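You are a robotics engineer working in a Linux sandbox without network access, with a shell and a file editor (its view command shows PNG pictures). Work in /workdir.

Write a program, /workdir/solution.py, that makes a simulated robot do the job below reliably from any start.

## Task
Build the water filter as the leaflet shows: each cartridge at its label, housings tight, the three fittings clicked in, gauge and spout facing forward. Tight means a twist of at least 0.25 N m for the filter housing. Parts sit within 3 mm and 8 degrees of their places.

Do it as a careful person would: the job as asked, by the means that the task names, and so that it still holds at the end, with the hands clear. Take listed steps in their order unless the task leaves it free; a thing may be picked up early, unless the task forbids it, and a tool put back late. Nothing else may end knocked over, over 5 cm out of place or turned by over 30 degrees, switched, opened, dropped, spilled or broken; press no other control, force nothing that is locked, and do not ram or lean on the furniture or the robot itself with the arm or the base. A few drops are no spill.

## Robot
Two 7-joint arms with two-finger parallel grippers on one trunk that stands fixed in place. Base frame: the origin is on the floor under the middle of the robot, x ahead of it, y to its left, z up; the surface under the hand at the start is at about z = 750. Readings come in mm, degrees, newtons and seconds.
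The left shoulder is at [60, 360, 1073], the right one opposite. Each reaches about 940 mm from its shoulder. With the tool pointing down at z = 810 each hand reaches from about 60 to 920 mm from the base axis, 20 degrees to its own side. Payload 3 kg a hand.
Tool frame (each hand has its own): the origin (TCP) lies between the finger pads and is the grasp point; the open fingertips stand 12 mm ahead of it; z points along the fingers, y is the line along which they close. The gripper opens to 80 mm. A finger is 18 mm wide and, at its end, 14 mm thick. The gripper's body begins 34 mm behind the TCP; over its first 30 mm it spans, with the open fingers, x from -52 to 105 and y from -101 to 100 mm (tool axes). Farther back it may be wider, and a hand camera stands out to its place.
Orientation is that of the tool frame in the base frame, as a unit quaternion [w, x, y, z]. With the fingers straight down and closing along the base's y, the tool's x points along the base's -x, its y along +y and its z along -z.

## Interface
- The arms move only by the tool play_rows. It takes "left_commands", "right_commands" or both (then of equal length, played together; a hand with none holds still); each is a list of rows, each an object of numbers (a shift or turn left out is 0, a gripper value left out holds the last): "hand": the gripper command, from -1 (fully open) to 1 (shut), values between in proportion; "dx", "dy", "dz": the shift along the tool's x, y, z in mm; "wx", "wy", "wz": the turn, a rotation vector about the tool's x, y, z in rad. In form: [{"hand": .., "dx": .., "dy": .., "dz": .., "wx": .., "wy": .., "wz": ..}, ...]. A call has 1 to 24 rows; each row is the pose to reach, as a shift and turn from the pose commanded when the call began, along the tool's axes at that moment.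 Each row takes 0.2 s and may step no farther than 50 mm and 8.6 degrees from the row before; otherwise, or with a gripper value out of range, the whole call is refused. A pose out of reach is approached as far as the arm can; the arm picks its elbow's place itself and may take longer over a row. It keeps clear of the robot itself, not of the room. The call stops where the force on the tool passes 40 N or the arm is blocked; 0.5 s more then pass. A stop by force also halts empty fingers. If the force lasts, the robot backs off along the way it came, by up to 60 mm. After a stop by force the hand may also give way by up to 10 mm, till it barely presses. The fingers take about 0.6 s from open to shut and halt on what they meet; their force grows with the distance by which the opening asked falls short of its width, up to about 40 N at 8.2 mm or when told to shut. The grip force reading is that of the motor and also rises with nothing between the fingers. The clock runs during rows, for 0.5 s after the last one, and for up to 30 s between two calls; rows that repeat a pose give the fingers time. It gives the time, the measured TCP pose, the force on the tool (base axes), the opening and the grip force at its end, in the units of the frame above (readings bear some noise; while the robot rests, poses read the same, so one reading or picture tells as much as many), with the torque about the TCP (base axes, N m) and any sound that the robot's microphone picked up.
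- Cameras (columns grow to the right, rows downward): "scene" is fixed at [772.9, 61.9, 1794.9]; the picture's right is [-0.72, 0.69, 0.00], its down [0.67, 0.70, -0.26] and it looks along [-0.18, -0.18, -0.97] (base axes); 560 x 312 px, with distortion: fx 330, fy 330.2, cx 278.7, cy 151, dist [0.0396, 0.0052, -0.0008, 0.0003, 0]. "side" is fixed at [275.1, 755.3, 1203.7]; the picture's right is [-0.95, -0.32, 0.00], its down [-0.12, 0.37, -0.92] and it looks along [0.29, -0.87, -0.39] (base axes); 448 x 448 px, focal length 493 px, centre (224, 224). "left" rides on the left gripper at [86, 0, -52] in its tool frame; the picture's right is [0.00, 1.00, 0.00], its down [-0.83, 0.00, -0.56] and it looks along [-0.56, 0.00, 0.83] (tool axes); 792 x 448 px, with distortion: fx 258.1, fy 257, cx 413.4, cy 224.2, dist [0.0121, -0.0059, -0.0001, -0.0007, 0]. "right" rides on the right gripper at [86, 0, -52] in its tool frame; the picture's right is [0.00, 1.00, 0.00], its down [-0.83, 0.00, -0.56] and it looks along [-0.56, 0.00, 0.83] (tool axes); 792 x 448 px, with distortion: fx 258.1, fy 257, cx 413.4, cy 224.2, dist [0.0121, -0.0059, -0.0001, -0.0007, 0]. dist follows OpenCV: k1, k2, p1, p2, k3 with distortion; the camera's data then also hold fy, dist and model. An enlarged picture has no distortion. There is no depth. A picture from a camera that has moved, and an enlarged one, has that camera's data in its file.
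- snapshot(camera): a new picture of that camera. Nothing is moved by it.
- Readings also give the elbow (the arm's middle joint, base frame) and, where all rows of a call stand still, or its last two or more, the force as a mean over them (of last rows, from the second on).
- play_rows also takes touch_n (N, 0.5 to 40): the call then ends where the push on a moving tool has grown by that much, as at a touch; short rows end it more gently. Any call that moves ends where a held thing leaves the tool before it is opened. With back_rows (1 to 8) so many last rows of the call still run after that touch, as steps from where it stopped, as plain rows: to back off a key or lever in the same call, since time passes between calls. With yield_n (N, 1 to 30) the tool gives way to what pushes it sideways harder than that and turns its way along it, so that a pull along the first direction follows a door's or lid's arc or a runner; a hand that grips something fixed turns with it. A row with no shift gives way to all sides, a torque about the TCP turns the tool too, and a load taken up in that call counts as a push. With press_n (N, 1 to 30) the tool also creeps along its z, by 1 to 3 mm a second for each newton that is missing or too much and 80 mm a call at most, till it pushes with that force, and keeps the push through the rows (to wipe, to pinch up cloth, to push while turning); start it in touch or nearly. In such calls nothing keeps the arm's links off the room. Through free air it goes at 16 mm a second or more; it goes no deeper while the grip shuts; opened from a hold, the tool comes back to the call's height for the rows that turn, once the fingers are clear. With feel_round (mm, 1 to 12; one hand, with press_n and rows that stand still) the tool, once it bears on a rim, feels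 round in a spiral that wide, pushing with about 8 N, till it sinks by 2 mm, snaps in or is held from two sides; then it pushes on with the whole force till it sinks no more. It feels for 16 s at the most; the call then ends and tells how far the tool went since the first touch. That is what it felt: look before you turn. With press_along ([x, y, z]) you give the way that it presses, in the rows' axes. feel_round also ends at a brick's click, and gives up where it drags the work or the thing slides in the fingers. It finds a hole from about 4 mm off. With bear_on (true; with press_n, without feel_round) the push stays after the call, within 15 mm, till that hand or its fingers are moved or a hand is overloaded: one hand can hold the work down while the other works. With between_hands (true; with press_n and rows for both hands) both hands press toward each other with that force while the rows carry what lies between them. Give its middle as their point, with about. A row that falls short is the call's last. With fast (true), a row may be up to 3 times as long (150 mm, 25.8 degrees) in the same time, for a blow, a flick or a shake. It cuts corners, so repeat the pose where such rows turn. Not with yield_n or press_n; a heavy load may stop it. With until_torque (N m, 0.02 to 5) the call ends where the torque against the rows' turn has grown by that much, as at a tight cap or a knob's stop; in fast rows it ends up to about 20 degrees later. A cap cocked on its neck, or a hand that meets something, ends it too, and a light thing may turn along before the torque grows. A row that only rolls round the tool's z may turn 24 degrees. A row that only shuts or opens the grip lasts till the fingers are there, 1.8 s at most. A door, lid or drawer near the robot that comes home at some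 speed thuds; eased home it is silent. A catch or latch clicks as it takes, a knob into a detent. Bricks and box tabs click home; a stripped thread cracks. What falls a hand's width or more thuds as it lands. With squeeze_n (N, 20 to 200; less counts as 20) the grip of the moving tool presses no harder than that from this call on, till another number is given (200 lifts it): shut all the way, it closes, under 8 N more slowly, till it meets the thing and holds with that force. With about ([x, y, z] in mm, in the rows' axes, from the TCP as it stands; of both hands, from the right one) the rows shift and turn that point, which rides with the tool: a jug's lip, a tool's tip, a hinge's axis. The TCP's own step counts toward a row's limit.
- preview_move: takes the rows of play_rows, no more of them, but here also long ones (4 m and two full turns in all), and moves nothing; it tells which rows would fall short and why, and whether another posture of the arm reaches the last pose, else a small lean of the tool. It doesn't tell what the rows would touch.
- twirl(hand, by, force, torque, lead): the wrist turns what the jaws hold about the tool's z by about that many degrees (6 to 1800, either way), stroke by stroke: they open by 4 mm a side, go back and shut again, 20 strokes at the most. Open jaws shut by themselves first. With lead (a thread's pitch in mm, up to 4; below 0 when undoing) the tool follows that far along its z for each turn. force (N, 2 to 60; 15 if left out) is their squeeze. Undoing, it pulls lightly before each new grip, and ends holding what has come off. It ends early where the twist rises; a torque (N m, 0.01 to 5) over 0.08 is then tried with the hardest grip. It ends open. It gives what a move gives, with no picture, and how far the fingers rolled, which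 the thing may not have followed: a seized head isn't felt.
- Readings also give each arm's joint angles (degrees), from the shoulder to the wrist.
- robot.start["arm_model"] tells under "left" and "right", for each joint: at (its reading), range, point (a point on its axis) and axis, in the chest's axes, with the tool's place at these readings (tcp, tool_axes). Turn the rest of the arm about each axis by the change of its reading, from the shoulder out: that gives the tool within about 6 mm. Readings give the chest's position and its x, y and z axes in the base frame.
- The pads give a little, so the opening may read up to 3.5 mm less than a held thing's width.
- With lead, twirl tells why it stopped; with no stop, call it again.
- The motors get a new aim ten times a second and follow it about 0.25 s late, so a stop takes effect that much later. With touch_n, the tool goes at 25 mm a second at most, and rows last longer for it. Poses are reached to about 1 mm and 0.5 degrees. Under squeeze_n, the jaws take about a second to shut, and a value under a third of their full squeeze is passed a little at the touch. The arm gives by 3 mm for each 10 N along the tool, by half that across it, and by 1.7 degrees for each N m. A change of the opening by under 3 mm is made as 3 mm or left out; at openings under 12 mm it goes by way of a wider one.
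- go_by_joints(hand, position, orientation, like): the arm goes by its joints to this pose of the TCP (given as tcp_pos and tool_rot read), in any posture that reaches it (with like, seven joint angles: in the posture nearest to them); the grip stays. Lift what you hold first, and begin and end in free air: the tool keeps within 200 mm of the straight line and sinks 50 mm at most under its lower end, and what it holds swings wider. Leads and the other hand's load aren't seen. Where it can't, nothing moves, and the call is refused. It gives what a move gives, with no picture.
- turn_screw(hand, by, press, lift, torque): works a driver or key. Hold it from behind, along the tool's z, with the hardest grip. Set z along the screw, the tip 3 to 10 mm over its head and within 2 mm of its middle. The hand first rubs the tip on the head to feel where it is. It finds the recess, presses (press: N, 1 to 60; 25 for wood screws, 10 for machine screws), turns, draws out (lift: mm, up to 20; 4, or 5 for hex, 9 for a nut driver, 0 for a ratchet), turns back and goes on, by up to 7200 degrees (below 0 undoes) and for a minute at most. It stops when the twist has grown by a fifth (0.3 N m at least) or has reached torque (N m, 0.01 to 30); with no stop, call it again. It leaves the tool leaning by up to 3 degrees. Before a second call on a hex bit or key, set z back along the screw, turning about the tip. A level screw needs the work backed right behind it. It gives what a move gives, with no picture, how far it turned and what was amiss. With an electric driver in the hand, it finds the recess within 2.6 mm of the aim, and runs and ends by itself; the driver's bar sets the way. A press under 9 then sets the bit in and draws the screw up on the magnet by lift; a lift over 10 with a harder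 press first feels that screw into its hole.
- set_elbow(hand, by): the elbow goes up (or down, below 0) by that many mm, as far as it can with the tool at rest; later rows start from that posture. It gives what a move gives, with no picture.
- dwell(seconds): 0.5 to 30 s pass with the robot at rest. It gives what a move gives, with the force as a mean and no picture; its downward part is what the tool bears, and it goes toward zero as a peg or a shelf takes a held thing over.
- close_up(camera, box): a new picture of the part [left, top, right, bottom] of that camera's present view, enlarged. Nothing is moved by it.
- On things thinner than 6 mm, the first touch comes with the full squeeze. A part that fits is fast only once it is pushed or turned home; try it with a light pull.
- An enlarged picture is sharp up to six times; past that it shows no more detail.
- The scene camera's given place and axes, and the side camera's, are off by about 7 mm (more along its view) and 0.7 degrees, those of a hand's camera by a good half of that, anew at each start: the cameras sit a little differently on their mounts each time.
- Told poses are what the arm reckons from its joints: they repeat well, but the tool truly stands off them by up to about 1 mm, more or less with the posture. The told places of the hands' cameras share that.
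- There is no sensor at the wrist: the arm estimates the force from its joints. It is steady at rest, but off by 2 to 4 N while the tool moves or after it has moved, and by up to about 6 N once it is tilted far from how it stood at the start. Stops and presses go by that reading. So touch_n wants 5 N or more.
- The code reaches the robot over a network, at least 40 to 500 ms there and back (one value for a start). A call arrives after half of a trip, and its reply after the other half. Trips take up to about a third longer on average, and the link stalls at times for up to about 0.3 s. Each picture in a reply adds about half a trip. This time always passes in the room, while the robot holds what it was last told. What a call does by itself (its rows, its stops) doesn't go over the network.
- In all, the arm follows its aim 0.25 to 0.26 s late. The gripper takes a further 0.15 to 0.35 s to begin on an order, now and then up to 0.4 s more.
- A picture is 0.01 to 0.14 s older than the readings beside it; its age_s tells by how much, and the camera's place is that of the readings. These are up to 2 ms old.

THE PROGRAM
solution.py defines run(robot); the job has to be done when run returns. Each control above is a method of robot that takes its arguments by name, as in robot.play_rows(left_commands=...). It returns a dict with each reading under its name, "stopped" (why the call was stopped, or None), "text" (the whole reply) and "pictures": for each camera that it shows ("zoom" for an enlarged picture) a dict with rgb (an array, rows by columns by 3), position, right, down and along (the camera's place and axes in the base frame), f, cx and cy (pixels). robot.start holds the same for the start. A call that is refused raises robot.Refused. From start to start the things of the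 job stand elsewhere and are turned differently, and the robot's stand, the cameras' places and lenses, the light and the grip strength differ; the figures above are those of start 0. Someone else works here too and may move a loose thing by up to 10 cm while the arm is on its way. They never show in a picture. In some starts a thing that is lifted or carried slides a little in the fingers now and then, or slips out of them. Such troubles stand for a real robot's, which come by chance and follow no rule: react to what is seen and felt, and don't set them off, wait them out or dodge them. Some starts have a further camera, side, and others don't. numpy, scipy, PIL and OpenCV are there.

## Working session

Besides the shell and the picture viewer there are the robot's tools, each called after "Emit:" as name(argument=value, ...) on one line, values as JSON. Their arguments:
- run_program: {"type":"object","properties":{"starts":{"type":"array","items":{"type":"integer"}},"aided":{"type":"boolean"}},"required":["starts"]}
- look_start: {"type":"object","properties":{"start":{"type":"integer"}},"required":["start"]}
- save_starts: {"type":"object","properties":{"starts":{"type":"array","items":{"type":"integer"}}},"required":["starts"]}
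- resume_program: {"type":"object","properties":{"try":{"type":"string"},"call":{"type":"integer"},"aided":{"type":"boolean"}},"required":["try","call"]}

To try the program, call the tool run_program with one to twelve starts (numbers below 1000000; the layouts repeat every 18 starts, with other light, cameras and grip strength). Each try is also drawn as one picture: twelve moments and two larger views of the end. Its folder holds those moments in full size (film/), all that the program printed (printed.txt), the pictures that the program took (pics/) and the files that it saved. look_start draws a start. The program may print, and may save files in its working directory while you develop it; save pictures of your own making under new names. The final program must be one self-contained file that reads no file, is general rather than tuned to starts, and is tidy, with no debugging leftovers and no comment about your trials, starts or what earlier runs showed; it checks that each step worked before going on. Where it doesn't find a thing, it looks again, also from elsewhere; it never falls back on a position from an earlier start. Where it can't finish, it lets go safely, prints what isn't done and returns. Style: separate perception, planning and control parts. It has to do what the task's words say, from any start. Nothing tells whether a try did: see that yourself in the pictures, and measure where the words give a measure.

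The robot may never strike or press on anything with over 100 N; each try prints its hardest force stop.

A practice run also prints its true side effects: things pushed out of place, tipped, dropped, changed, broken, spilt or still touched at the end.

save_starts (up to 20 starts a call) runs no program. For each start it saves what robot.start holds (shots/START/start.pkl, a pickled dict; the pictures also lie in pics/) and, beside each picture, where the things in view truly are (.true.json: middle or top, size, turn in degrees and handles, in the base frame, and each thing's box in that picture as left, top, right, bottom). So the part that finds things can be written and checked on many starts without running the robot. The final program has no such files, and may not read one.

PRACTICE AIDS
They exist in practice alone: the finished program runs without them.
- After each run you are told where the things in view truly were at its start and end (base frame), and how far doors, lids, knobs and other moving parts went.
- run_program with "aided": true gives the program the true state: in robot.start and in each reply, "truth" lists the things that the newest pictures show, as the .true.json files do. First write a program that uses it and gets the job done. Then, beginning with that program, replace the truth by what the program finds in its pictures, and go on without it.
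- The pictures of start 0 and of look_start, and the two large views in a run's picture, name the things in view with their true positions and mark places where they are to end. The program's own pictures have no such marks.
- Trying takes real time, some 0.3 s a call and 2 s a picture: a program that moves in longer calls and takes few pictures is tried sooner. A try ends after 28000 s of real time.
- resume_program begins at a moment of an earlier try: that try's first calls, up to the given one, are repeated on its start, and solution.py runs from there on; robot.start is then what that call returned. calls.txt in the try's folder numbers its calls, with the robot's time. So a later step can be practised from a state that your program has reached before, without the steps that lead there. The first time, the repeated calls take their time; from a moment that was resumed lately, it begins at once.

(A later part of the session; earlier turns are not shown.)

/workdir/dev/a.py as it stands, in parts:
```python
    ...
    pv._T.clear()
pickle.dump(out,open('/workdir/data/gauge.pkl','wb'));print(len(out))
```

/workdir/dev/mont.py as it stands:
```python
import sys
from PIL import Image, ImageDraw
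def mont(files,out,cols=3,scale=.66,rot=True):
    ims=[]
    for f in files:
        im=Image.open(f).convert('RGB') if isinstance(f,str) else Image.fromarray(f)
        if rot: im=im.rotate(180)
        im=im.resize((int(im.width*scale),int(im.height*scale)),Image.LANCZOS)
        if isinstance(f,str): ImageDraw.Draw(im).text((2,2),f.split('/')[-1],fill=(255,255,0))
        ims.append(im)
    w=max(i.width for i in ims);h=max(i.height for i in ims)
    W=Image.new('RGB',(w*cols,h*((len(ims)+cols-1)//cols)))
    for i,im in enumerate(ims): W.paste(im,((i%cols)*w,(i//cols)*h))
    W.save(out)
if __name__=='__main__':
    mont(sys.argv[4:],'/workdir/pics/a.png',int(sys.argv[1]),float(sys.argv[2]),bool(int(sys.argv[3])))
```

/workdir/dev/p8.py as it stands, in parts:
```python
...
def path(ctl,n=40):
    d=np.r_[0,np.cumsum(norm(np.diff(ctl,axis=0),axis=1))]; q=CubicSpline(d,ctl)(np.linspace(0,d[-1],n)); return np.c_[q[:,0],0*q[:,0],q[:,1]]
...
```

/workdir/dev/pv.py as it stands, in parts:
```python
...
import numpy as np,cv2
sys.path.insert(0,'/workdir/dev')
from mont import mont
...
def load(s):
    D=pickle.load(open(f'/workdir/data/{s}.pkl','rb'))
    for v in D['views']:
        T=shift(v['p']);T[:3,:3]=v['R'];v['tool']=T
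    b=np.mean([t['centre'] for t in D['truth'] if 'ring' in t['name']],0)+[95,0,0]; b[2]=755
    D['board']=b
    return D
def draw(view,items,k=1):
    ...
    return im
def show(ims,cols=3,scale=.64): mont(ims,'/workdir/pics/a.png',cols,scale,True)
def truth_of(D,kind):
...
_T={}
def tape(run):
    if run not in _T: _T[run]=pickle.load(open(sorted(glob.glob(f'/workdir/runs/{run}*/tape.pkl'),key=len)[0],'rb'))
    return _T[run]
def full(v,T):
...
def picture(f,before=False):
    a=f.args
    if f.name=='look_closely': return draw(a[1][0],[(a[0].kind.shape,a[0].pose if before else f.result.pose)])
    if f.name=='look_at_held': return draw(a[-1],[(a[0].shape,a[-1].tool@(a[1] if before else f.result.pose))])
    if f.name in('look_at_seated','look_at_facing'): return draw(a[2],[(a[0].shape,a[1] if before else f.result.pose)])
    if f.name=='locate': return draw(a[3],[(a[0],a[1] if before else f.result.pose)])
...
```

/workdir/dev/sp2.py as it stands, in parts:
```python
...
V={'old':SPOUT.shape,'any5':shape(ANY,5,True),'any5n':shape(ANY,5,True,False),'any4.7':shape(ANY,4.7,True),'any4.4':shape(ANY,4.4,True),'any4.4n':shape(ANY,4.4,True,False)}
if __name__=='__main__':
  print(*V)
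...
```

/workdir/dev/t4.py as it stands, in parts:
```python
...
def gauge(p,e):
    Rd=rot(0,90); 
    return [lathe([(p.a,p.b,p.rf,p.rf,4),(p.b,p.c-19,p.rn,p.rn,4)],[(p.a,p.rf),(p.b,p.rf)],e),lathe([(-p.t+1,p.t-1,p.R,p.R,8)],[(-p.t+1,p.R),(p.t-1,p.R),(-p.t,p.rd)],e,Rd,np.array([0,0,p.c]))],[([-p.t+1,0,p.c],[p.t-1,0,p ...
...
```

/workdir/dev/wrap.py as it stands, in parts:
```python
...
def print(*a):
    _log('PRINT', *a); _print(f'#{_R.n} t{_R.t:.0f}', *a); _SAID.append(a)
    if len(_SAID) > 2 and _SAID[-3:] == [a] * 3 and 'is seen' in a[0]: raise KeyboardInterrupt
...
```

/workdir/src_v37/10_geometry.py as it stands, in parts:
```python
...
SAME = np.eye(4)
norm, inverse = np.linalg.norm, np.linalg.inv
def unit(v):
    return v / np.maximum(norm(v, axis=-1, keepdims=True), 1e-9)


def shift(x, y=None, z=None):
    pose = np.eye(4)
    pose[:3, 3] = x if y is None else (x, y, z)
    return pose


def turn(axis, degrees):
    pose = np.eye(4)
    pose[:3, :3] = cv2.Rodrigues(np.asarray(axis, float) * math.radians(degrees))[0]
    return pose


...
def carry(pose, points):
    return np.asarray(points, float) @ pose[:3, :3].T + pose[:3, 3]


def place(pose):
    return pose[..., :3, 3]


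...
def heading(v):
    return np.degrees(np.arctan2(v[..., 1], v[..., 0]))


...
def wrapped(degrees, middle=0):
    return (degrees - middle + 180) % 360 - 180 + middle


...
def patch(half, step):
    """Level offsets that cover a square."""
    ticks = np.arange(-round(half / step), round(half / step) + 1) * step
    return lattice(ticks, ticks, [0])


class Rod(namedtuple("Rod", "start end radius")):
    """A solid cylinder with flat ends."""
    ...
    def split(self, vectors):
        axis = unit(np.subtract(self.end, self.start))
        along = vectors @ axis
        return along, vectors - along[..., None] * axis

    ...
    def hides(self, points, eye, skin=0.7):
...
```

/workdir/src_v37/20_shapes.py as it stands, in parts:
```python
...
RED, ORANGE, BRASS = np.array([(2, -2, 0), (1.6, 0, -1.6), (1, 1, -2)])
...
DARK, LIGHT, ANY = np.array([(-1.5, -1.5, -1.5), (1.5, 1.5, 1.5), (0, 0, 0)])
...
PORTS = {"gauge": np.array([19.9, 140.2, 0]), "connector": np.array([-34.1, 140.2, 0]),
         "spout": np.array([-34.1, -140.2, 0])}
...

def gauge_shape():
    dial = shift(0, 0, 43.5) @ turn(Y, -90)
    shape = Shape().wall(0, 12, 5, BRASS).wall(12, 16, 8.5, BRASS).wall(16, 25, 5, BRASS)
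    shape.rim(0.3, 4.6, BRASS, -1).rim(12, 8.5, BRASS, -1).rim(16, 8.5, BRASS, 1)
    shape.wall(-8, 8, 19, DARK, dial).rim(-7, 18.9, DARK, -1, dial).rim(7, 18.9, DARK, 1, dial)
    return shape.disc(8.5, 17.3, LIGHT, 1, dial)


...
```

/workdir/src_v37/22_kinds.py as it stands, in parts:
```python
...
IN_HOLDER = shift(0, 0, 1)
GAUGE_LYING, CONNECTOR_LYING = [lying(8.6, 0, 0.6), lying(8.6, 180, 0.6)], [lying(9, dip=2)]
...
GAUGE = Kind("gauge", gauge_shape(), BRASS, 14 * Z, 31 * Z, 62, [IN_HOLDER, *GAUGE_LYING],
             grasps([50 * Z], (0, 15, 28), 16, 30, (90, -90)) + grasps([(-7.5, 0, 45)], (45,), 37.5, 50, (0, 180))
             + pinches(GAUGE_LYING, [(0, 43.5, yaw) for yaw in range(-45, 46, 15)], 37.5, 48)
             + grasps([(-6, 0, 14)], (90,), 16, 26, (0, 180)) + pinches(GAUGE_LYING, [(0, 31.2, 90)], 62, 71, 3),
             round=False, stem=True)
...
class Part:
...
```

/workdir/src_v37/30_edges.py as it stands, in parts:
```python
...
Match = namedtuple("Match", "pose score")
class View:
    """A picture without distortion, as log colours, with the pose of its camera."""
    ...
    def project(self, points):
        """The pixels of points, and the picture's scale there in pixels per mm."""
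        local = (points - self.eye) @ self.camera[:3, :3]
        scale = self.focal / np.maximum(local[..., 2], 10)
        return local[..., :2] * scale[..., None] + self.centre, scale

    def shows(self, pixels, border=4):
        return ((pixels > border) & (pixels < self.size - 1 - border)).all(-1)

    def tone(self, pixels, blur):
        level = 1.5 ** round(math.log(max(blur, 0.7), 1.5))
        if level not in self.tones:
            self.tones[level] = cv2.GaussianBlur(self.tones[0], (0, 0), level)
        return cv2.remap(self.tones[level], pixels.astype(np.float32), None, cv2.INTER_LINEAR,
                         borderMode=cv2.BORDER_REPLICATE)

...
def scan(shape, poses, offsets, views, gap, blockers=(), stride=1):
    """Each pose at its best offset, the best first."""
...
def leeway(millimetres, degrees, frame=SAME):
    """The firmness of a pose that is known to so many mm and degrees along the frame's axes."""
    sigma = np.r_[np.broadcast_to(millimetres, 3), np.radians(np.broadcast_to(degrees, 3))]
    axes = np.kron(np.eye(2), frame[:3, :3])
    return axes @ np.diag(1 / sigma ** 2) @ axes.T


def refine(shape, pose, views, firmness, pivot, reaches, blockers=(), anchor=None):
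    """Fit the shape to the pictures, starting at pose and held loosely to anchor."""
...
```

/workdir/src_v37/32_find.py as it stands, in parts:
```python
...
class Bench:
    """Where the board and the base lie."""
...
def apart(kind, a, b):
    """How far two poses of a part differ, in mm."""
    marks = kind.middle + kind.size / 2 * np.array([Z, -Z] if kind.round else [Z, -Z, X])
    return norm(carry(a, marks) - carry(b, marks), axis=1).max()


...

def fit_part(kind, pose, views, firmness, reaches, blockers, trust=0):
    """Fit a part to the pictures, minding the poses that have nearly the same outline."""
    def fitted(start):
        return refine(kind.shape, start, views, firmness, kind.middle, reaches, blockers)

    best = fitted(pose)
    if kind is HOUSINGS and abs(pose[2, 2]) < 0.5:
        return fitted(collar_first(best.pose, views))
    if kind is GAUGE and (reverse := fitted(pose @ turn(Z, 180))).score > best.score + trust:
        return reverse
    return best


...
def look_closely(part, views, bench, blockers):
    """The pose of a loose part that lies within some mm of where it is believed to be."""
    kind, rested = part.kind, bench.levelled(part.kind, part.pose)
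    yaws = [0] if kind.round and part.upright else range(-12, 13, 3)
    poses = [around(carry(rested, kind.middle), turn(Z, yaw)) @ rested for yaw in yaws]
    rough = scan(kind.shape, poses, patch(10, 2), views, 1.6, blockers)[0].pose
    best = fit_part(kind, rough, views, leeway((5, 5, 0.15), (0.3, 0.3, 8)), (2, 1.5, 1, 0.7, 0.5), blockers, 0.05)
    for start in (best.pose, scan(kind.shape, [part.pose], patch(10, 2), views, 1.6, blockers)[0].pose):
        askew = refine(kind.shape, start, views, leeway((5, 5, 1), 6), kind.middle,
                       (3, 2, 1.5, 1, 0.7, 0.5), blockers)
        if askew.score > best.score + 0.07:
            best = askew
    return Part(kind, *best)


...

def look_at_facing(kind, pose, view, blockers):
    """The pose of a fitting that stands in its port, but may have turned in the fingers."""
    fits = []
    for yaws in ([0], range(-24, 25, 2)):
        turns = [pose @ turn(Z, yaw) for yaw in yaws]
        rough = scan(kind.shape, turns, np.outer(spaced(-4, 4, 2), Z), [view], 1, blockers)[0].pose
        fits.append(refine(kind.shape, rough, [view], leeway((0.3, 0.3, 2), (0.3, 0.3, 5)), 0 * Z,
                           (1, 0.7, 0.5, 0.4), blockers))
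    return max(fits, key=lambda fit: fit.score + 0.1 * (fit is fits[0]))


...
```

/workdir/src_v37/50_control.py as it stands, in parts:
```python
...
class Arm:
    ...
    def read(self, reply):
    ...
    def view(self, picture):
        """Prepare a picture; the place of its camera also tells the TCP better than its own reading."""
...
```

```bash
cd /workdir; cat > dev/b.py <<'E'
import sys,json; sys.path.insert(0,'/workdir/dev')
from pv import *
def mk(t):
    v=View.__new__(View); v.tones={0:t[0].astype(np.float32)}; v.focal,v.centre,v.size,v.camera,v.tool=t[1:6]; v.eye=place(v.camera); v.blockers=[Rod(*b) for b in t[6]]; return v
def png(run,n):
    j=json.load(open(f'/workdir/runs/{run}/pics/{n:03d}_zoom.json')); j['rgb']=cv2.imread(f'/workdir/runs/{run}/pics/{n:03d}_zoom.png')[...,::-1].copy()
    return View(j,SAME)
def feats(pose,view):
    disc=np.array([(0,u,v) for u,v,_ in patch(12,.5) if math.hypot(u,v)<12])
    sight=unit(carry(inverse(pose),view.eye)-43.5*Z); side=np.sign(sight[0])
    pts=carry(pose,disc+43.5*Z+8.5*side*X)
    px,sc=view.project(pts); ok=view.shows(px)
    for b in view.blockers: ok&=~b.hides(pts,view.eye)
    if ok.sum()<50: return None
    s=np.median(sc)
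    t=view.tone(px[ok][None],.7)[0]; b=view.tone(px[ok][None],2*s*abs(sight[0])**.5)[0]
    red=t@RED; 
    return int(-side),round(abs(sight[0]),2),round(ok.mean(),2),round(s,1),round(np.percentile(red,99)-np.median(red),2),round(np.percentile((b-t).mean(1),98),2)
if __name__=='__main__':
  for _,run,n,pose,vs in pickle.load(open('/workdir/data/gauge.pkl','rb')):
    print(run,n,'up' if pose[2,2]>.5 else 'ly',*[tuple(map(float,f)) if f else None for f in [feats(pose,mk(v)) for v in vs]])
E
python dev/b.py
```

```text
033_start102 466 up (-1.0, 0.41, 1.0, 6.0, 0.11, 0.07999999821186066) (-1.0, 0.01, 1.0, 6.0, 0.13, 0.20999999344348907)
033_start103 474 up (-1.0, 0.43, 1.0, 6.0, 0.07, 0.07000000029802322) (-1.0, 0.03, 1.0, 6.1, 0.08, 0.10000000149011612)
033_start90 565 ly (-1.0, 0.82, 1.0, 5.3, 0.08, 0.05000000074505806) (-1.0, 0.88, 1.0, 5.3, 0.09, 0.05999999865889549)
033_start90 584 ly (-1.0, 0.94, 1.0, 4.9, 0.1, 0.05000000074505806) (-1.0, 1.0, 1.0, 4.9, 0.1, 0.05000000074505806)
033_start90 616 up (-1.0, 0.38, 1.0, 6.1, 1.22, 0.3199999928474426) (1.0, 0.04, 1.0, 6.0, 1.25, 0.10999999940395355)
033_start90 638 ly (-1.0, 0.72, 1.0, 4.8, 1.86, 0.7400000095367432) (-1.0, 0.78, 1.0, 4.8, 1.14, 0.550000011920929)
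033_start90 659 ly (-1.0, 0.6, 1.0, 5.2, 0.15, 0.47999998927116394) (-1.0, 0.6, 1.0, 5.2, 0.06, 0.28999999165534973)
033_start90 677 ly (-1.0, 0.93, 1.0, 5.3, 0.08, 0.05000000074505806) (-1.0, 1.0, 1.0, 5.3, 0.08, 0.05000000074505806)
033_start90 685 ly (-1.0, 0.78, 1.0, 5.1, 0.1, 0.05000000074505806) (-1.0, 0.83, 1.0, 5.1, 0.09, 0.05000000074505806)
033_start90 704 ly (-1.0, 0.94, 1.0, 4.9, 0.09, 0.05999999865889549) (-1.0, 1.0, 1.0, 4.8, 0.08, 0.05000000074505806)
033_start90 725 up (-1.0, 0.39, 1.0, 6.1, 0.39, 0.07999999821186066) (1.0, 0.02, 1.0, 6.1, 0.89, 0.11999999731779099)
033_start91 431 ly (-1.0, 0.82, 1.0, 5.3, 0.12, 0.07000000029802322) (-1.0, 0.88, 1.0, 5.4, 0.11, 0.05999999865889549)
033_start91 451 ly (-1.0, 0.95, 1.0, 5.3, 0.11, 0.05999999865889549) (-1.0, 1.0, 1.0, 5.3, 0.08, 0.05000000074505806)
033_start91 472 up (-1.0, 0.37, 1.0, 6.1, 0.12, 0.07000000029802322) (1.0, 0.05, 1.0, 6.1, 0.82, 0.25999999046325684)
033_start92 504 up (-1.0, 0.36, 1.0, 6.0, 0.06, 0.11999999731779099) (1.0, 0.06, 1.0, 6.0, 0.03, -0.029999999329447746)
033_start93 492 up (-1.0, 0.41, 1.0, 6.1, 0.12, 0.09000000357627869) (1.0, 0.01, 1.0, 6.0, 0.14, 0.17000000178813934)
033_start94 548 ly (-1.0, 0.95, 1.0, 5.1, 0.07, 0.03999999910593033) (-1.0, 1.0, 1.0, 5.0, 0.08, 0.03999999910593033)
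033_start94 568 up (-1.0, 0.42, 1.0, 5.7, 0.06, 0.10000000149011612) (-1.0, 0.02, 1.0, 5.7, 0.06, 0.17000000178813934)
033_start95 537 ly (-1.0, 0.82, 1.0, 5.6, 0.07, 0.03999999910593033) (-1.0, 0.89, 1.0, 5.7, 0.08, 0.03999999910593033)
033_start95 556 ly (-1.0, 0.95, 1.0, 5.3, 0.05, 0.029999999329447746) (-1.0, 1.0, 1.0, 5.3, 0.05, 0.019999999552965164)
033_start95 576 up (-1.0, 0.39, 1.0, 5.8, 0.1, 0.11999999731779099) (1.0, 0.02, 1.0, 5.7, 0.06, 0.23999999463558197)
033_start96 521 up (-1.0, 0.42, 1.0, 6.1, 0.07, 0.05999999865889549) (-1.0, 0.01, 1.0, 6.2, 0.08, 0.05000000074505806)
033_start97 444 ly (-1.0, 0.74, 1.0, 4.9, 0.04, 0.019999999552965164) (-1.0, 0.78, 1.0, 4.9, 0.05, 0.019999999552965164)
033_start97 462 ly (-1.0, 0.95, 1.0, 5.2, 0.06, 0.029999999329447746) (-1.0, 1.0, 1.0, 5.2, 0.06, 0.03999999910593033)
033_start97 485 up (-1.0, 0.37, 1.0, 6.0, 0.05, 0.10999999940395355) (1.0, 0.04, 1.0, 6.0, 0.03, 0.12999999523162842)
033_start98 453 ly (-1.0, 0.82, 1.0, 5.3, 0.06, 0.019999999552965164) (-1.0, 0.88, 1.0, 5.3, 0.04, 0.019999999552965164)
033_start98 471 ly (-1.0, 0.94, 1.0, 5.3, 0.06, 0.019999999552965164) (-1.0, 1.0, 1.0, 5.3, 0.05, 0.019999999552965164)
033_start98 490 up (-1.0, 0.4, 1.0, 5.7, 0.43, 0.09000000357627869) (1.0, 0.02, 1.0, 5.7, 0.09, 0.25999999046325684)
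033_start99 516 ly (-1.0, 0.77, 1.0, 4.8, 0.03, 0.009999999776482582) (-1.0, 0.81, 1.0, 4.7, 0.06, 0.019999999552965164)
033_start99 534 ly (-1.0, 0.95, 1.0, 4.9, 0.05, 0.009999999776482582) (-1.0, 1.0, 1.0, 4.9, 0.03, 0.009999999776482582)
033_start99 554 up (-1.0, 0.43, 1.0, 5.7, 0.05, 0.11999999731779099) (-1.0, 0.03, 1.0, 5.6, 0.04, 0.03999999910593033)
035_start114 523 up (-1.0, 0.41, 1.0, 6.0, 0.06, 0.05000000074505806) (1.0, 0.0, 1.0, 6.1, 0.05, 0.0)
035_start115 444 ly (-1.0, 0.76, 1.0, 4.9, 0.03, 0.019999999552965164) (-1.0, 0.81, 1.0, 4.9, 0.05, 0.019999999552965164)
035_start115 462 ly (-1.0, 0.95, 1.0, 5.3, 0.06, 0.019999999552965164) (-1.0, 1.0, 1.0, 5.2, 0.06, 0.03999999910593033)
035_start115 486 up (-1.0, 0.39, 1.0, 6.1, 0.04, 0.07000000029802322) (1.0, 0.02, 1.0, 6.0, 0.05, 0.4099999964237213)
035_start116 549 ly (-1.0, 0.81, 1.0, 5.4, 0.07, 0.029999999329447746) (-1.0, 0.86, 1.0, 5.3, 0.05, 0.029999999329447746)
035_start116 568 ly (-1.0, 0.95, 1.0, 5.2, 0.06, 0.029999999329447746) (-1.0, 1.0, 1.0, 5.2, 0.05, 0.029999999329447746)
035_start116 588 up (-1.0, 0.38, 1.0, 5.7, 0.46, 0.12999999523162842) (1.0, 0.02, 1.0, 5.7, 0.07, 0.36000001430511475)
035_start117 464 ly (-1.0, 0.76, 1.0, 4.8, 0.07, 0.05000000074505806) (-1.0, 0.79, 1.0, 4.8, 0.1, 0.05000000074505806)
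035_start117 482 ly (-1.0, 0.95, 1.0, 4.8, 0.08, 0.05000000074505806) (-1.0, 1.0, 1.0, 4.8, 0.06, 0.03999999910593033)
035_start117 502 up (-1.0, 0.39, 1.0, 5.7, 0.12, 0.09000000357627869) (1.0, 0.04, 1.0, 5.7, 0.14, 0.6200000047683716)
035_start118 462 ly (-1.0, 0.94, 1.0, 4.8, 0.04, 0.019999999552965164) (-1.0, 1.0, 1.0, 4.8, 0.08, 0.05999999865889549)
035_start118 483 up (-1.0, 0.41, 1.0, 5.7, 0.09, 0.10000000149011612) (1.0, 0.01, 1.0, 5.7, 0.07, 0.07999999821186066)
035_start119 502 up (-1.0, 0.42, 1.0, 6.1, 0.13, 0.07999999821186066) (1.0, 0.02, 1.0, 6.1, 0.13, 0.25999999046325684)
035_start120 478 up (-1.0, 0.43, 1.0, 6.0, 0.1, 0.09000000357627869) (-1.0, 0.02, 1.0, 6.0, 0.1, 0.05999999865889549)
035_start121 474 up (-1.0, 0.42, 1.0, 6.1, 0.08, 0.07999999821186066) (1.0, 0.01, 1.0, 6.1, 0.07, 0.12999999523162842)
035_start122 477 ly (-1.0, 0.75, 1.0, 4.7, 0.08, 0.03999999910593033) (-1.0, 0.8, 1.0, 4.7, 0.08, 0.029999999329447746)
035_start122 495 ly (-1.0, 0.95, 1.0, 4.9, 0.06, 0.03999999910593033) (-1.0, 1.0, 1.0, 4.8, 0.06, 0.029999999329447746)
035_start122 518 up (-1.0, 0.38, 1.0, 6.1, 0.07, 0.10000000149011612) (1.0, 0.03, 1.0, 6.0, 0.07, 0.2199999988079071)
035_start123 486 ly (-1.0, 0.95, 1.0, 5.0, 0.1, 0.05999999865889549) (-1.0, 1.0, 1.0, 5.0, 0.08, 0.03999999910593033)
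035_start123 507 up (-1.0, 0.4, 1.0, 6.1, 0.1, 0.05999999865889549) (1.0, 0.0, 1.0, 6.1, 0.05, 0.0)
035_start124 468 ly (-1.0, 0.94, 1.0, 4.9, 0.08, 0.029999999329447746) (-1.0, 1.0, 1.0, 4.9, 0.05, 0.029999999329447746)
035_start124 488 up (-1.0, 0.42, 1.0, 5.7, 0.08, 0.10000000149011612) (-1.0, 0.0, 1.0, 5.7, 0.07, 0.0)
035_start130 537 ly (-1.0, 0.95, 1.0, 5.1, 0.15, 0.09000000357627869) (-1.0, 1.0, 1.0, 5.1, 0.09, 0.05000000074505806)
035_start130 557 up (-1.0, 0.41, 1.0, 5.7, 0.12, 0.07999999821186066) (1.0, 0.01, 1.0, 5.7, 0.1, 0.09000000357627869)
```

```bash
cd /workdir; cat > dev/c.py <<'E'
import sys; sys.path.insert(0,'/workdir/dev')
from b import *
ims=[]
for _,run,n,pose,vs in pickle.load(open('/workdir/data/gauge.pkl','rb')):
    if (run[-2:],n) in (('90',616),('90',638),('90',659),('90',725),('98',490),('16',588)):
        ims.append(draw(mk(vs[0]),[(GAUGE.shape,pose)]))
def ray(v,u,z):
    d=v.camera[:3,:3]@np.r_[(np.array(u)-v.centre)/v.focal,1]; return v.eye+d*(z-v.eye[2])/d[2]
res=[]
for run,ns,u,z,rests in (('037_start208',(547,549),(430,240),799.5,[IN_HOLDER]),('037_start208',(520,522),(400,280),763.6,GAUGE_LYING)):
    vs=[png(run,n) for n in ns]; p=ray(vs[0],u,z)
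    poses=[shift(p-carry(turn(Z,y)@r,43.5*Z))@turn(Z,y)@r for r in rests for y in range(0,360,6)]
    rough=scan(GAUGE.shape,poses,patch(9,1.5),vs,1.6)[0].pose
    for st in (rough,rough@turn(Z,180)):
        m=refine(GAUGE.shape,st,vs,leeway((5,5,2),(.3,.3,8)),GAUGE.middle,(2,1.5,1,.7,.5))
        print(ns,round(m.score,3),[feats(m.pose,v) for v in vs]); ims.append(draw(vs[0],[(GAUGE.shape,m.pose)])); res.append((m.pose,run,ns))
pickle.dump(res,open('/workdir/data/g208.pkl','wb'))
mont(ims,'/workdir/pics/a.png',4,.55,False)
E
time python dev/c.py
```

```text
(547, 549) 0.573 [(1, np.float64(0.39), np.float64(1.0), np.float64(6.1), np.float64(1.56), np.float32(0.62)), (-1, np.float64(0.0), np.float64(1.0), np.float64(6.1), np.float64(0.07), np.float32(0.0))]
(547, 549) 0.546 [(-1, np.float64(0.4), np.float64(1.0), np.float64(6.1), np.float64(1.55), np.float32(0.64)), (-1, np.float64(0.01), np.float64(1.0), np.float64(6.1), np.float64(0.06), np.float32(0.02))]
(520, 522) 0.459 [(-1, np.float64(0.95), np.float64(1.0), np.float64(4.8), np.float64(0.03), np.float32(0.01)), (-1, np.float64(1.0), np.float64(1.0), np.float64(4.8), np.float64(0.05), np.float32(0.06))]
(520, 522) 0.606 [(1, np.float64(0.95), np.float64(1.0), np.float64(4.9), np.float64(0.03), np.float32(0.02)), (1, np.float64(1.0), np.float64(1.0), np.float64(4.9), np.float64(0.05), np.float32(0.07))]
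real	0m2.131s
user	0m2.161s
sys	0m0.172s
```

View /workdir/pics/a.png

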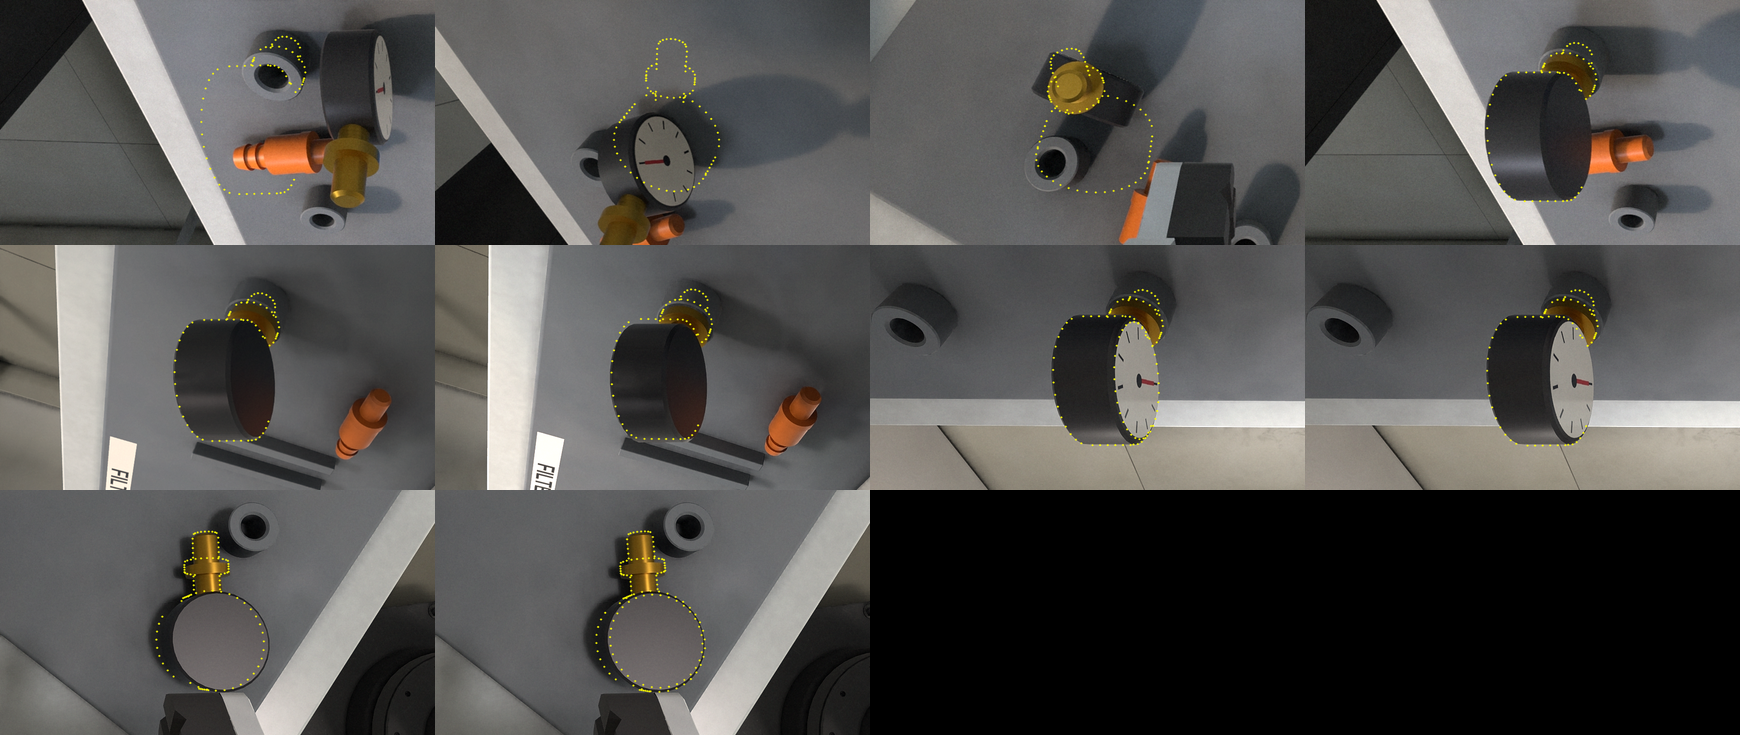

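```bash
cd /workdir; cat > dev/a.py <<'E'
import re
p='/workdir/src/32_find.py'; s=open(p).read()
s=s.replace('''def fit_part(kind, pose, views, firmness, reaches, blockers, trust=0):''','''def dial_right_way(pose, views):
    """A gauge's pose, turned about unless the side with the red needle is its face.

    The glossy back can look as light as the face, but it has no fine marks.
    """
    disc, lead = np.array([(0, y, z) for y, z, _ in patch(12, 0.5) if math.hypot(y, z) < 12]), 0
    for view in views:
        frontal = -unit(carry(inverse(pose), view.eye) - DIAL)[0]
        points = carry(pose, DIAL + disc - 8.5 * np.sign(frontal) * X)
        pixels, scale = view.project(points)
        shown = view.shows(pixels) & ~np.any([rod.hides(points, view.eye) for rod in view.blockers], 0)
        if abs(frontal) > 0.2 and shown.mean() > 0.7:
            marks = (view.tone(pixels[None], 1) - view.tone(pixels[None], 2 * scale.mean()))[0, shown]
            lead += frontal * (min(np.percentile(marks @ (RED + DARK / 2), 99), 2) - 1)
    return pose if lead >= 0 else pose @ turn(Z, 180)


def fit_part(kind, pose, views, firmness, reaches, blockers, trust=0):''')
s=s.replace('''            best = askew
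    return Part(kind, *best)''','''            best = askew
    return Part(kind, dial_right_way(best.pose, views) if kind is GAUGE else best.pose, best.score)''')
s=s.replace('''    """The pose of a fitting that stands in its port, but may have turned in the fingers."""
    fits = []
''','''    """The pose of a spout that stands in its port, but may have turned in the fingers."""
    if not view.shows(view.project(carry(pose, SPOUT_TIP))[0]):  # the stem alone looks the same from all sides
        return Match(pose, 0)
    fits = []
''')
open(p,'w').write(s)
p='/workdir/src/20_shapes.py'; s=open(p).read()
s=s.replace('''def gauge_shape():
    dial = shift(0, 0, 43.5) @ turn(Y, -90)''','''DIAL, SPOUT_TIP = 43.5 * Z, np.array([-58.2, 0, 82])


def gauge_shape():
    dial = shift(DIAL) @ turn(Y, -90)''')
open(p,'w').write(s)
E
python dev/a.py; sed -n 152,168p src/20_shapes.py; sed -n 124,150p src/10_geometry.py
cat > dev/c.py <<'E'
import sys; sys.path.insert(0,'/workdir/dev')
from b import *
import pv
def mark(pose,view):
    disc=np.array([(0, y, z) for y, z, _ in patch(12, 0.5) if math.hypot(y, z) < 12])
    frontal = -unit(carry(inverse(pose), view.eye) - DIAL)[0]
    points = carry(pose, DIAL + disc - 8.5 * np.sign(frontal) * X)
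    pixels, scale = view.project(points)
    if abs(frontal)<.2: return None
    marks = (view.tone(pixels[None], 1) - view.tone(pixels[None], 2 * scale.mean()))[0]
    return round(float(frontal),2),round(float(np.percentile(marks @ (RED + DARK / 2), 99)),2)
for _,run,n,pose,vs in pickle.load(open('/workdir/data/gauge.pkl','rb')):
    vs=[mk(v) for v in vs]
    a=dial_right_way(pose,vs); b=dial_right_way(pose@turn(Z,180),vs)
    m=[mark(pose,v) for v in vs]
    if not(np.allclose(a,pose) and np.allclose(b,pose)) or max(x[1] for x in m if x)>.35: print(run,n,np.allclose(a,pose),np.allclose(b,pose),m)
R=pickle.load(open('/workdir/data/g208.pkl','rb'))
for pose,run,ns in R:
    vs=[png(run,n) for n in ns]
    for v in vs: v.blockers=[Rod(0*Z,Z,1)]
    print(ns,np.allclose(dial_right_way(pose,vs),pose),[mark(pose,v) for v in vs])
print(apart(GAUGE,R[0][0],R[1][0]@turn(Z,180)),apart(GAUGE,R[2][0],R[3][0]@turn(Z,180)))
for d in sorted(glob.glob('/workdir/runs/03[35]_start*/tape.pkl')):
    run=d.split('/')[-2]
    for f in fits(run,['look_at_facing']):
        k,pose,v,bl=f.args
        print(run[-3:],f.n,v.project(carry(pose,SPOUT_TIP))[0].round(),bool(v.shows(v.project(carry(pose,SPOUT_TIP))[0])),round(f.result.score,2),round(wrapped(heading(f.result.pose[:3,0])-heading(pose[:3,0])),1),end=' | ')
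    pv._T.clear()
E
time python dev/c.py
```

```text
    shape.rim(0, 28.7, PALE_BLUE, -1).rim(12.3, 28.8, collar, 1).disc(12.7, 24.3, -collar, 1)
    return shape.bevel(95, 27.1, 2.3, PALE_BLUE)


def connector_shape():
    shape = Shape().wall(0, 12, 5, ORANGE).wall(12, 15, 8.5, ORANGE).wall(15, 31, 8, ORANGE)
    shape.wall(31, 46, 5.1, ORANGE).rim(0.3, 4.6, ORANGE, -1).rim(12, 8.5, ORANGE, -1)
    return shape.rim(31, 8, ORANGE, 1).rim(46, 4.4, ORANGE, 1)


DIAL, SPOUT_TIP = 43.5 * Z, np.array([-58.2, 0, 82])


def gauge_shape():
    dial = shift(DIAL) @ turn(Y, -90)
    shape = Shape().wall(0, 12, 5, BRASS).wall(12, 16, 8.5, BRASS).wall(16, 25, 5, BRASS)
    shape.rim(0.3, 4.6, BRASS, -1).rim(12, 8.5, BRASS, -1).rim(16, 8.5, BRASS, 1)
class Rod(namedtuple("Rod", "start end radius")):
    """A solid cylinder with flat ends."""

    def at(self, pose):
        return Rod(carry(pose, self.start), carry(pose, self.end), self.radius)

    def split(self, vectors):
        axis = unit(np.subtract(self.end, self.start))
        along = vectors @ axis
        return along, vectors - along[..., None] * axis

    def distance(self, points):
        along, across = self.split(points - self.start)
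        half = math.dist(self.start, self.end) / 2
        a, b = np.abs(along - half) - half, norm(across, axis=-1) - self.radius
        return np.hypot(np.maximum(a, 0), np.maximum(b, 0)) + np.minimum(np.maximum(a, b), 0)

    def skin(self, step):
        length = math.dist(self.start, self.end)
        hoop = circle(math.ceil(2 * math.pi * self.radius / step))
        wall = [self.radius * hoop + z * Z for z in spaced(0, length, step)]
        ends = [radius * hoop + z * Z for radius in spaced(0, self.radius, step)[:-1] for z in (0, length)]
        return carry(shift(self.start) @ tilt(Z + 1e-6 * X, self.end - self.start), np.vstack(wall + ends))

    def hides(self, points, eye, skin=0.7):
        pz, pr = self.split(points - self.start)
        dz, dr = self.split(eye - points)
033_start102 466 True True [(-0.41, 0.39), None]
033_start103 474 True True [(-0.43, 0.37), None]
033_start90 616 True True [(-0.38, 0.76), None]
033_start90 638 False False [(-0.72, 2.73), (-0.78, 2.07)]
033_start90 659 False False [(-0.6, 1.62), (-0.6, 1.04)]
033_start92 504 True True [(-0.36, 0.5), None]
033_start93 492 True True [(-0.41, 0.36), None]
033_start94 568 True True [(-0.42, 0.5), None]
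033_start95 576 True True [(-0.39, 0.53), None]
033_start97 485 True True [(-0.37, 0.49), None]
033_start98 490 True True [(-0.4, 0.5), None]
033_start99 554 True True [(-0.43, 0.52), None]
035_start115 486 True True [(-0.39, 0.39), None]
035_start116 588 True True [(-0.38, 0.58), None]
035_start117 502 True True [(-0.39, 0.38), None]
035_start118 483 True True [(-0.41, 0.48), None]
035_start119 502 True True [(-0.42, 0.36), None]
035_start120 478 True True [(-0.43, 0.44), None]
035_start121 474 True True [(-0.42, 0.41), None]
035_start122 518 True True [(-0.38, 0.44), None]
035_start124 488 True True [(-0.42, 0.48), None]
035_start130 557 True True [(-0.41, 0.37), None]
(547, 549) True [(0.39, 2.21), None]
(547, 549) False [(-0.4, 2.22), None]
(520, 522) True [(-0.95, 0.03), (-1.0, 0.17)]
(520, 522) False [(0.95, 0.03), (1.0, 0.19)]
0.6406643085463949 3.1260596179245677
102 550 [398.  91.] True 0.77 -0.0 | 103 540 [383.  92.] True 0.54 1.3 | t90 810 [389.  92.] True 0.71 -0.2 | t91 552 [386.  88.] True 0.68 0.5 | t92 573 [365.  91.] True 0.42 -0.7 | t93 578 [388.  95.] True 0.7 0.5 | t94 656 [392.  93.] True 0.65 0.6 | t95 640 [388.  92.] True 0.74 0.6 | t96 613 [405.  92.] True 0.65 -0.7 | t97 569 [394.  90.] True 0.72 0.6 | t98 576 [379.  90.] True 0.67 1.1 | t99 642 [419.  91.] True 0.44 -2.0 | 114 613 [374.  95.] True 0.56 0.6 | 115 574 [366.  91.] True 0.7 4.2 | 115 576 [389.  93.] True 0.72 0.0 | 116 668 [375.  93.] True 0.42 -0.0 | 117 590 [408.  92.] True 0.53 0.2 | 118 574 [383.  91.] True 0.59 -0.4 | 120 565 [389.  90.] True 0.74 0.3 | 121 539 [411.  93.] True 0.5 0.9 | 123 616 [431.  96.] True 0.5 -0.4 | 124 577 [375.  90.] True 0.49 0.5 | 130 646 [425.  93.] True 0.48 -0.5 | real	0m4.843s
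user	0m4.204s
sys	0m0.707s
```

```bash
cd /workdir; cat > dev/a.py <<'E'
import re
p='/workdir/src/32_find.py'; s=open(p).read()
a=s.index('def dial_right_way'); b=s.index('def fit_part')
s=s[:a]+'''def needle_lead(pose, views):
    """How much close pictures bear out (over 0) or belie a gauge's facing.

    The glossy back can look as light as the face, but only the face has the fine red needle.
    """
    disc, lead = np.array([(0, y, z) for y, z, _ in patch(12, 0.5) if math.hypot(y, z) < 12]), 0
    for view in views:
        frontal = -unit(carry(inverse(pose), view.eye) - DIAL)[0]
        points = carry(pose, DIAL + disc - 8.5 * np.sign(frontal) * X)
        pixels, scale = view.project(points)
        shown = view.shows(pixels) & ~np.any([rod.hides(points, view.eye) for rod in view.blockers], 0)
        if abs(frontal) > 0.2 and scale.mean() > 3 and shown.mean() > 0.7:
            marks = (view.tone(pixels[None], 1) - view.tone(pixels[None], 2 * scale.mean()))[0, shown]
            lead += 2 * frontal * min(np.percentile(marks @ (RED + DARK / 2), 99) - 1.1, 1)
    return lead


'''+s[b:]
s=s.replace('''    if kind is GAUGE and (reverse := fitted(pose @ turn(Z, 180))).score > best.score + trust:
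        return reverse
    return best''','''    if kind is GAUGE:
        reverse = fitted(pose @ turn(Z, 180))
        return reverse if reverse.score > best.score + trust + needle_lead(best.pose, views) else best
    return best''')
s=s.replace('''        if askew.score > best.score + 0.07:
            best = askew
    return Part(kind, dial_right_way(best.pose, views) if kind is GAUGE else best.pose, best.score)''','''        if askew.score > best.score + 0.07 and (kind is not GAUGE or needle_lead(askew.pose, views) >= 0):
            best = askew
    return Part(kind, *best)''')
open(p,'w').write(s)
E
python dev/a.py; diff -r src_v37 src
cat > dev/c.py <<'E'
import sys; sys.path.insert(0,'/workdir/dev')
from b import *
import pv
for d in sorted(glob.glob('/workdir/runs/03[35]_start*/tape.pkl')):
    run=d.split('/')[-2]; T=tape(run)
    for f in T['fits']:
        if f['name']=='look_closely' and f['args'][0][1]=='gauge':
            a=full(f['args'],T); r=full(f['result'],T)
            n1=look_closely(*a); bench=a[2]
            n2=look_closely(Part(GAUGE,a[0].pose@turn(Z,180)),*a[1:])
            print(run[-3:],f['n'],round(apart(GAUGE,n1.pose,r.pose),1),round(apart(GAUGE,n2.pose,r.pose),1),round(n1.score,2),round(float(needle_lead(n1.pose,a[1])),2),end=' | ')
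    pv._T.clear()
print()
R=pickle.load(open('/workdir/data/g208.pkl','rb'))
bench=Bench(shift(680,0,755),shift(2000,0,780))
for i,(pose,run,ns) in enumerate(R):
    vs=[png(run,n) for n in ns]
    r=look_closely(Part(GAUGE,pose),vs,bench,[])
    print(ns,round(apart(GAUGE,r.pose,R[i//2*2][0]),1),round(r.score,2),needle_lead(r.pose,vs))
E
time python dev/c.py
```

```text
diff -r src_v37/20_shapes.py src/20_shapes.py
161a162,164
> DIAL, SPOUT_TIP = 43.5 * Z, np.array([-58.2, 0, 82])
> 
> 
163c166
<     dial = shift(0, 0, 43.5) @ turn(Y, -90)
---
>     dial = shift(DIAL) @ turn(Y, -90)
diff -r src_v37/32_find.py src/32_find.py
188a189,205
> def needle_lead(pose, views):
>     """How much close pictures bear out (over 0) or belie a gauge's facing.
> 
>     The glossy back can look as light as the face, but only the face has the fine red needle.
>     """
>     disc, lead = np.array([(0, y, z) for y, z, _ in patch(12, 0.5) if math.hypot(y, z) < 12]), 0
>     for view in views:
>         frontal = -unit(carry(inverse(pose), view.eye) - DIAL)[0]
>         points = carry(pose, DIAL + disc - 8.5 * np.sign(frontal) * X)
>         pixels, scale = view.project(points)
>         shown = view.shows(pixels) & ~np.any([rod.hides(points, view.eye) for rod in view.blockers], 0)
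>         if abs(frontal) > 0.2 and scale.mean() > 3 and shown.mean() > 0.7:
>             marks = (view.tone(pixels[None], 1) - view.tone(pixels[None], 2 * scale.mean()))[0, shown]
>             lead += 2 * frontal * min(np.percentile(marks @ (RED + DARK / 2), 99) - 1.1, 1)
>     return lead
> 
> 
197,198c214,216
<     if kind is GAUGE and (reverse := fitted(pose @ turn(Z, 180))).score > best.score + trust:
<         return reverse
---
>     if kind is GAUGE:
>         reverse = fitted(pose @ turn(Z, 180))
>         return reverse if reverse.score > best.score + trust + needle_lead(best.pose, views) else best
244c262
<         if askew.score > best.score + 0.07:
---
>         if askew.score > best.score + 0.07 and (kind is not GAUGE or needle_lead(askew.pose, views) >= 0):
293c311,313
<     """The pose of a fitting that stands in its port, but may have turned in the fingers."""
---
>     """The pose of a spout that stands in its port, but may have turned in the fingers."""
>     if not view.shows(view.project(carry(pose, SPOUT_TIP))[0]):  # the stem alone looks the same from all sides
>         return Match(pose, 0)
102 466 0.0 0.1 0.56 0.58 | 103 474 0.0 0.0 0.6 0.63 | t90 565 0.0 0.0 0.56 3.35 | t90 584 0.0 0.0 0.75 3.8 | t90 616 0.0 13.7 0.19 0.26 | t90 638 62.0 62.0 0.09 2.99 | t90 659 79.1 62.1 0.07 2.84 | t90 677 0.0 0.0 0.71 3.81 | t90 685 0.0 0.0 0.75 3.14 | t90 704 0.0 0.0 0.75 3.82 | t90 725 0.0 0.0 0.58 0.67 | t91 431 0.0 0.0 0.64 3.19 | t91 451 0.0 0.0 0.78 3.8 | t91 472 0.0 0.0 0.69 0.61 | t92 504 0.0 0.0 0.69 0.43 | t93 492 0.0 0.0 0.62 0.61 | t94 548 0.0 0.0 0.76 3.88 | t94 568 0.0 0.1 0.51 0.51 | t95 537 0.0 0.0 0.71 3.43 | t95 556 0.0 0.0 0.75 4.03 | t95 576 0.0 0.0 0.58 0.45 | t96 521 0.0 0.0 0.65 0.63 | t97 444 0.0 0.0 0.74 3.05 | t97 462 0.0 0.0 0.76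 3.97 | t97 485 0.0 0.1 0.69 0.45 | t98 453 0.0 0.0 0.62 3.56 | t98 471 0.0 0.0 0.77 4.05 | t98 490 0.0 0.0 0.53 0.48 | t99 516 0.0 0.0 0.76 3.26 | t99 534 0.0 0.0 0.72 4.15 | t99 554 0.0 1.8 0.57 0.5 | 114 523 0.0 0.0 0.65 0.64 | 115 444 0.0 0.0 0.73 3.21 | 115 462 0.0 0.0 0.76 3.98 | 115 486 0.0 0.1 0.62 0.56 | 116 549 0.0 0.1 0.67 3.43 | 116 568 0.0 0.0 0.78 4.0 | 116 588 0.0 0.2 0.58 0.39 | 117 464 0.0 0.0 0.75 3.01 | 117 482 0.0 0.0 0.73 3.89 | 117 502 0.0 0.5 0.59 0.56 | 118 462 0.0 0.0 0.59 3.87 | 118 483 0.0 0.0 0.54 0.51 | 119 502 0.0 0.0 0.65 0.62 | 120 478 0.0 0.0 0.63 0.57 | 121 474 0.0 0.0 0.65 0.57 | 122 477 0.0 0.1 0.63 3.05 | 122 495 0.0 0.0 0.65 3.98 | 122 518 0.0 0.0 0.61 0.5 | 123 486 0.0 0.0 0.72 3.84 | 123 507 0.0 0.0 0.76 0.62 | 124 468 0.0 0.0 0.78 3.99 | 124 488 0.0 0.0 0.46 0.52 | 130 537 0.0 0.0 0.75 3.67 | 130 557 0.0 0.0 0.65 0.59 | 
(547, 549) 1.9 0.56 0.7663008271028035
(547, 549) 1.9 0.56 0.7660835748569804
(520, 522) 5.1 0.61 3.7873514379320605
(520, 522) 5.1 0.61 3.787335323632025
real	0m33.865s
user	0m33.593s
sys	0m0.416s
```

```bash
cd /workdir; cat > dev/d.py <<'E'
import sys; sys.path.insert(0,'/workdir/dev')
from b import *
import pv
# the seated gauge, seen from the front while other fittings are set down
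for d in sorted(glob.glob('/workdir/runs/03[35]_start*/tape.pkl')):
    run=d.split('/')[-2]; T=tape(run)
    last=max(f['n'] for f in T['fits'] if f['name']=='look_at_held' and f['args'][0][1]=='gauge')
    for f in T['fits']:
        if f['name']=='locate' and f['n']>last+3 and f['args'][5]==0.5:
            a=full(f['args'],T); r=full(f['result'],T); v=a[3]
            pose=r.pose@shift(PORTS['gauge']+Z)
            disc=np.array([(0, y, z) for y, z, _ in patch(12, 0.5) if math.hypot(y, z) < 12])
            frontal = -unit(carry(inverse(pose), v.eye) - DIAL)[0]
            px,sc=v.project(carry(pose, DIAL + disc - 8.5 * np.sign(frontal) * X))
            if v.shows(px).mean()>.9 and abs(frontal)>.2:
                m=(v.tone(px[None], 1) - v.tone(px[None], 2 * sc.mean()))[0]
                print(run[-3:],f['n'],round(frontal,2),round(sc.mean(),1),round(float(np.percentile(m@(RED+DARK/2),99)),2))
    pv._T.clear()
E
python dev/d.py
```

```text
102 519 0.67 4.4 2.22
103 507 0.65 5.2 2.19
t90 777 0.53 5.7 2.18
t91 506 0.71 4.7 2.54
t92 540 0.78 4.5 2.51
t93 545 0.68 4.7 2.53
t94 622 0.69 4.5 2.35
t95 609 0.6 5.6 2.58
t96 576 0.69 5.1 2.1
t97 539 0.7 4.5 2.23
t98 544 0.71 4.9 2.19
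t99 607 0.75 4.4 2.37
114 578 0.68 4.8 2.26
115 539 0.51 6.2 2.25
116 637 0.76 4.1 2.53
117 557 0.88 3.2 2.21
118 539 0.77 4.4 2.41
119 555 0.54 6.4 1.94
120 532 0.67 5.2 2.19
121 508 0.68 4.8 2.38
122 572 0.51 5.8 2.07
123 560 0.65 4.7 2.37
124 542 0.69 4.9 1.87
130 614 0.75 4.6 2.35
```

```bash
cd /workdir; python dev/build.py final; python -c "import ast;ast.parse(open('solution.py').read())"; python -m pyflakes solution.py 2>&1 | head; wc -l runs/037_start207/calls.txt; grep -nE "^ *(64[0-9]|65[0-9]|66[0-9]|670)\b" runs/037_start207/calls.txt | cut -c1-200 | head -40; python dev/mont.py 3 0.7 0 runs/037_start207/pics/{647,648,651}_zoom.png runs/037_start208/pics/{637,638,642}_zoom.png
```

```text
python3.13: No module named pyflakes
749 runs/037_start207/calls.txt
640:640 1098.1 s play_rows
641:641 1098.9 s play_rows
642:642 1100.8 s play_rows
643:643 1102.8 s play_rows
644:644 1102.9 s close_up
645:645 1103.1 s close_up
646:646 1104.3 s play_rows
647:647 1107.1 s play_rows
648:648 1107.2 s close_up
649:649 1108.4 s play_rows
650:650 1108.5 s close_up
651:651 1109.7 s play_rows
652:652 1110.7 s play_rows
653:653 1111.8 s play_rows
654:654 1112.8 s play_rows
655:655 1113.8 s play_rows
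656:656 1114.8 s play_rows
657:657 1115.8 s play_rows
658:658 1116.9 s play_rows
659:659 1117.9 s play_rows
660:660 1118.9 s play_rows
661:661 1119.9 s play_rows
662:662 1121.0 s play_rows
663:663 1122.0 s play_rows
664:664 1123.0 s play_rows
665:665 1124.0 s play_rows
666:666 1124.8 s play_rows
667:667 1126.7 s play_rows
668:668 1129.3 s play_rows
669:669 1129.4 s close_up
670:670 1129.6 s close_up
```

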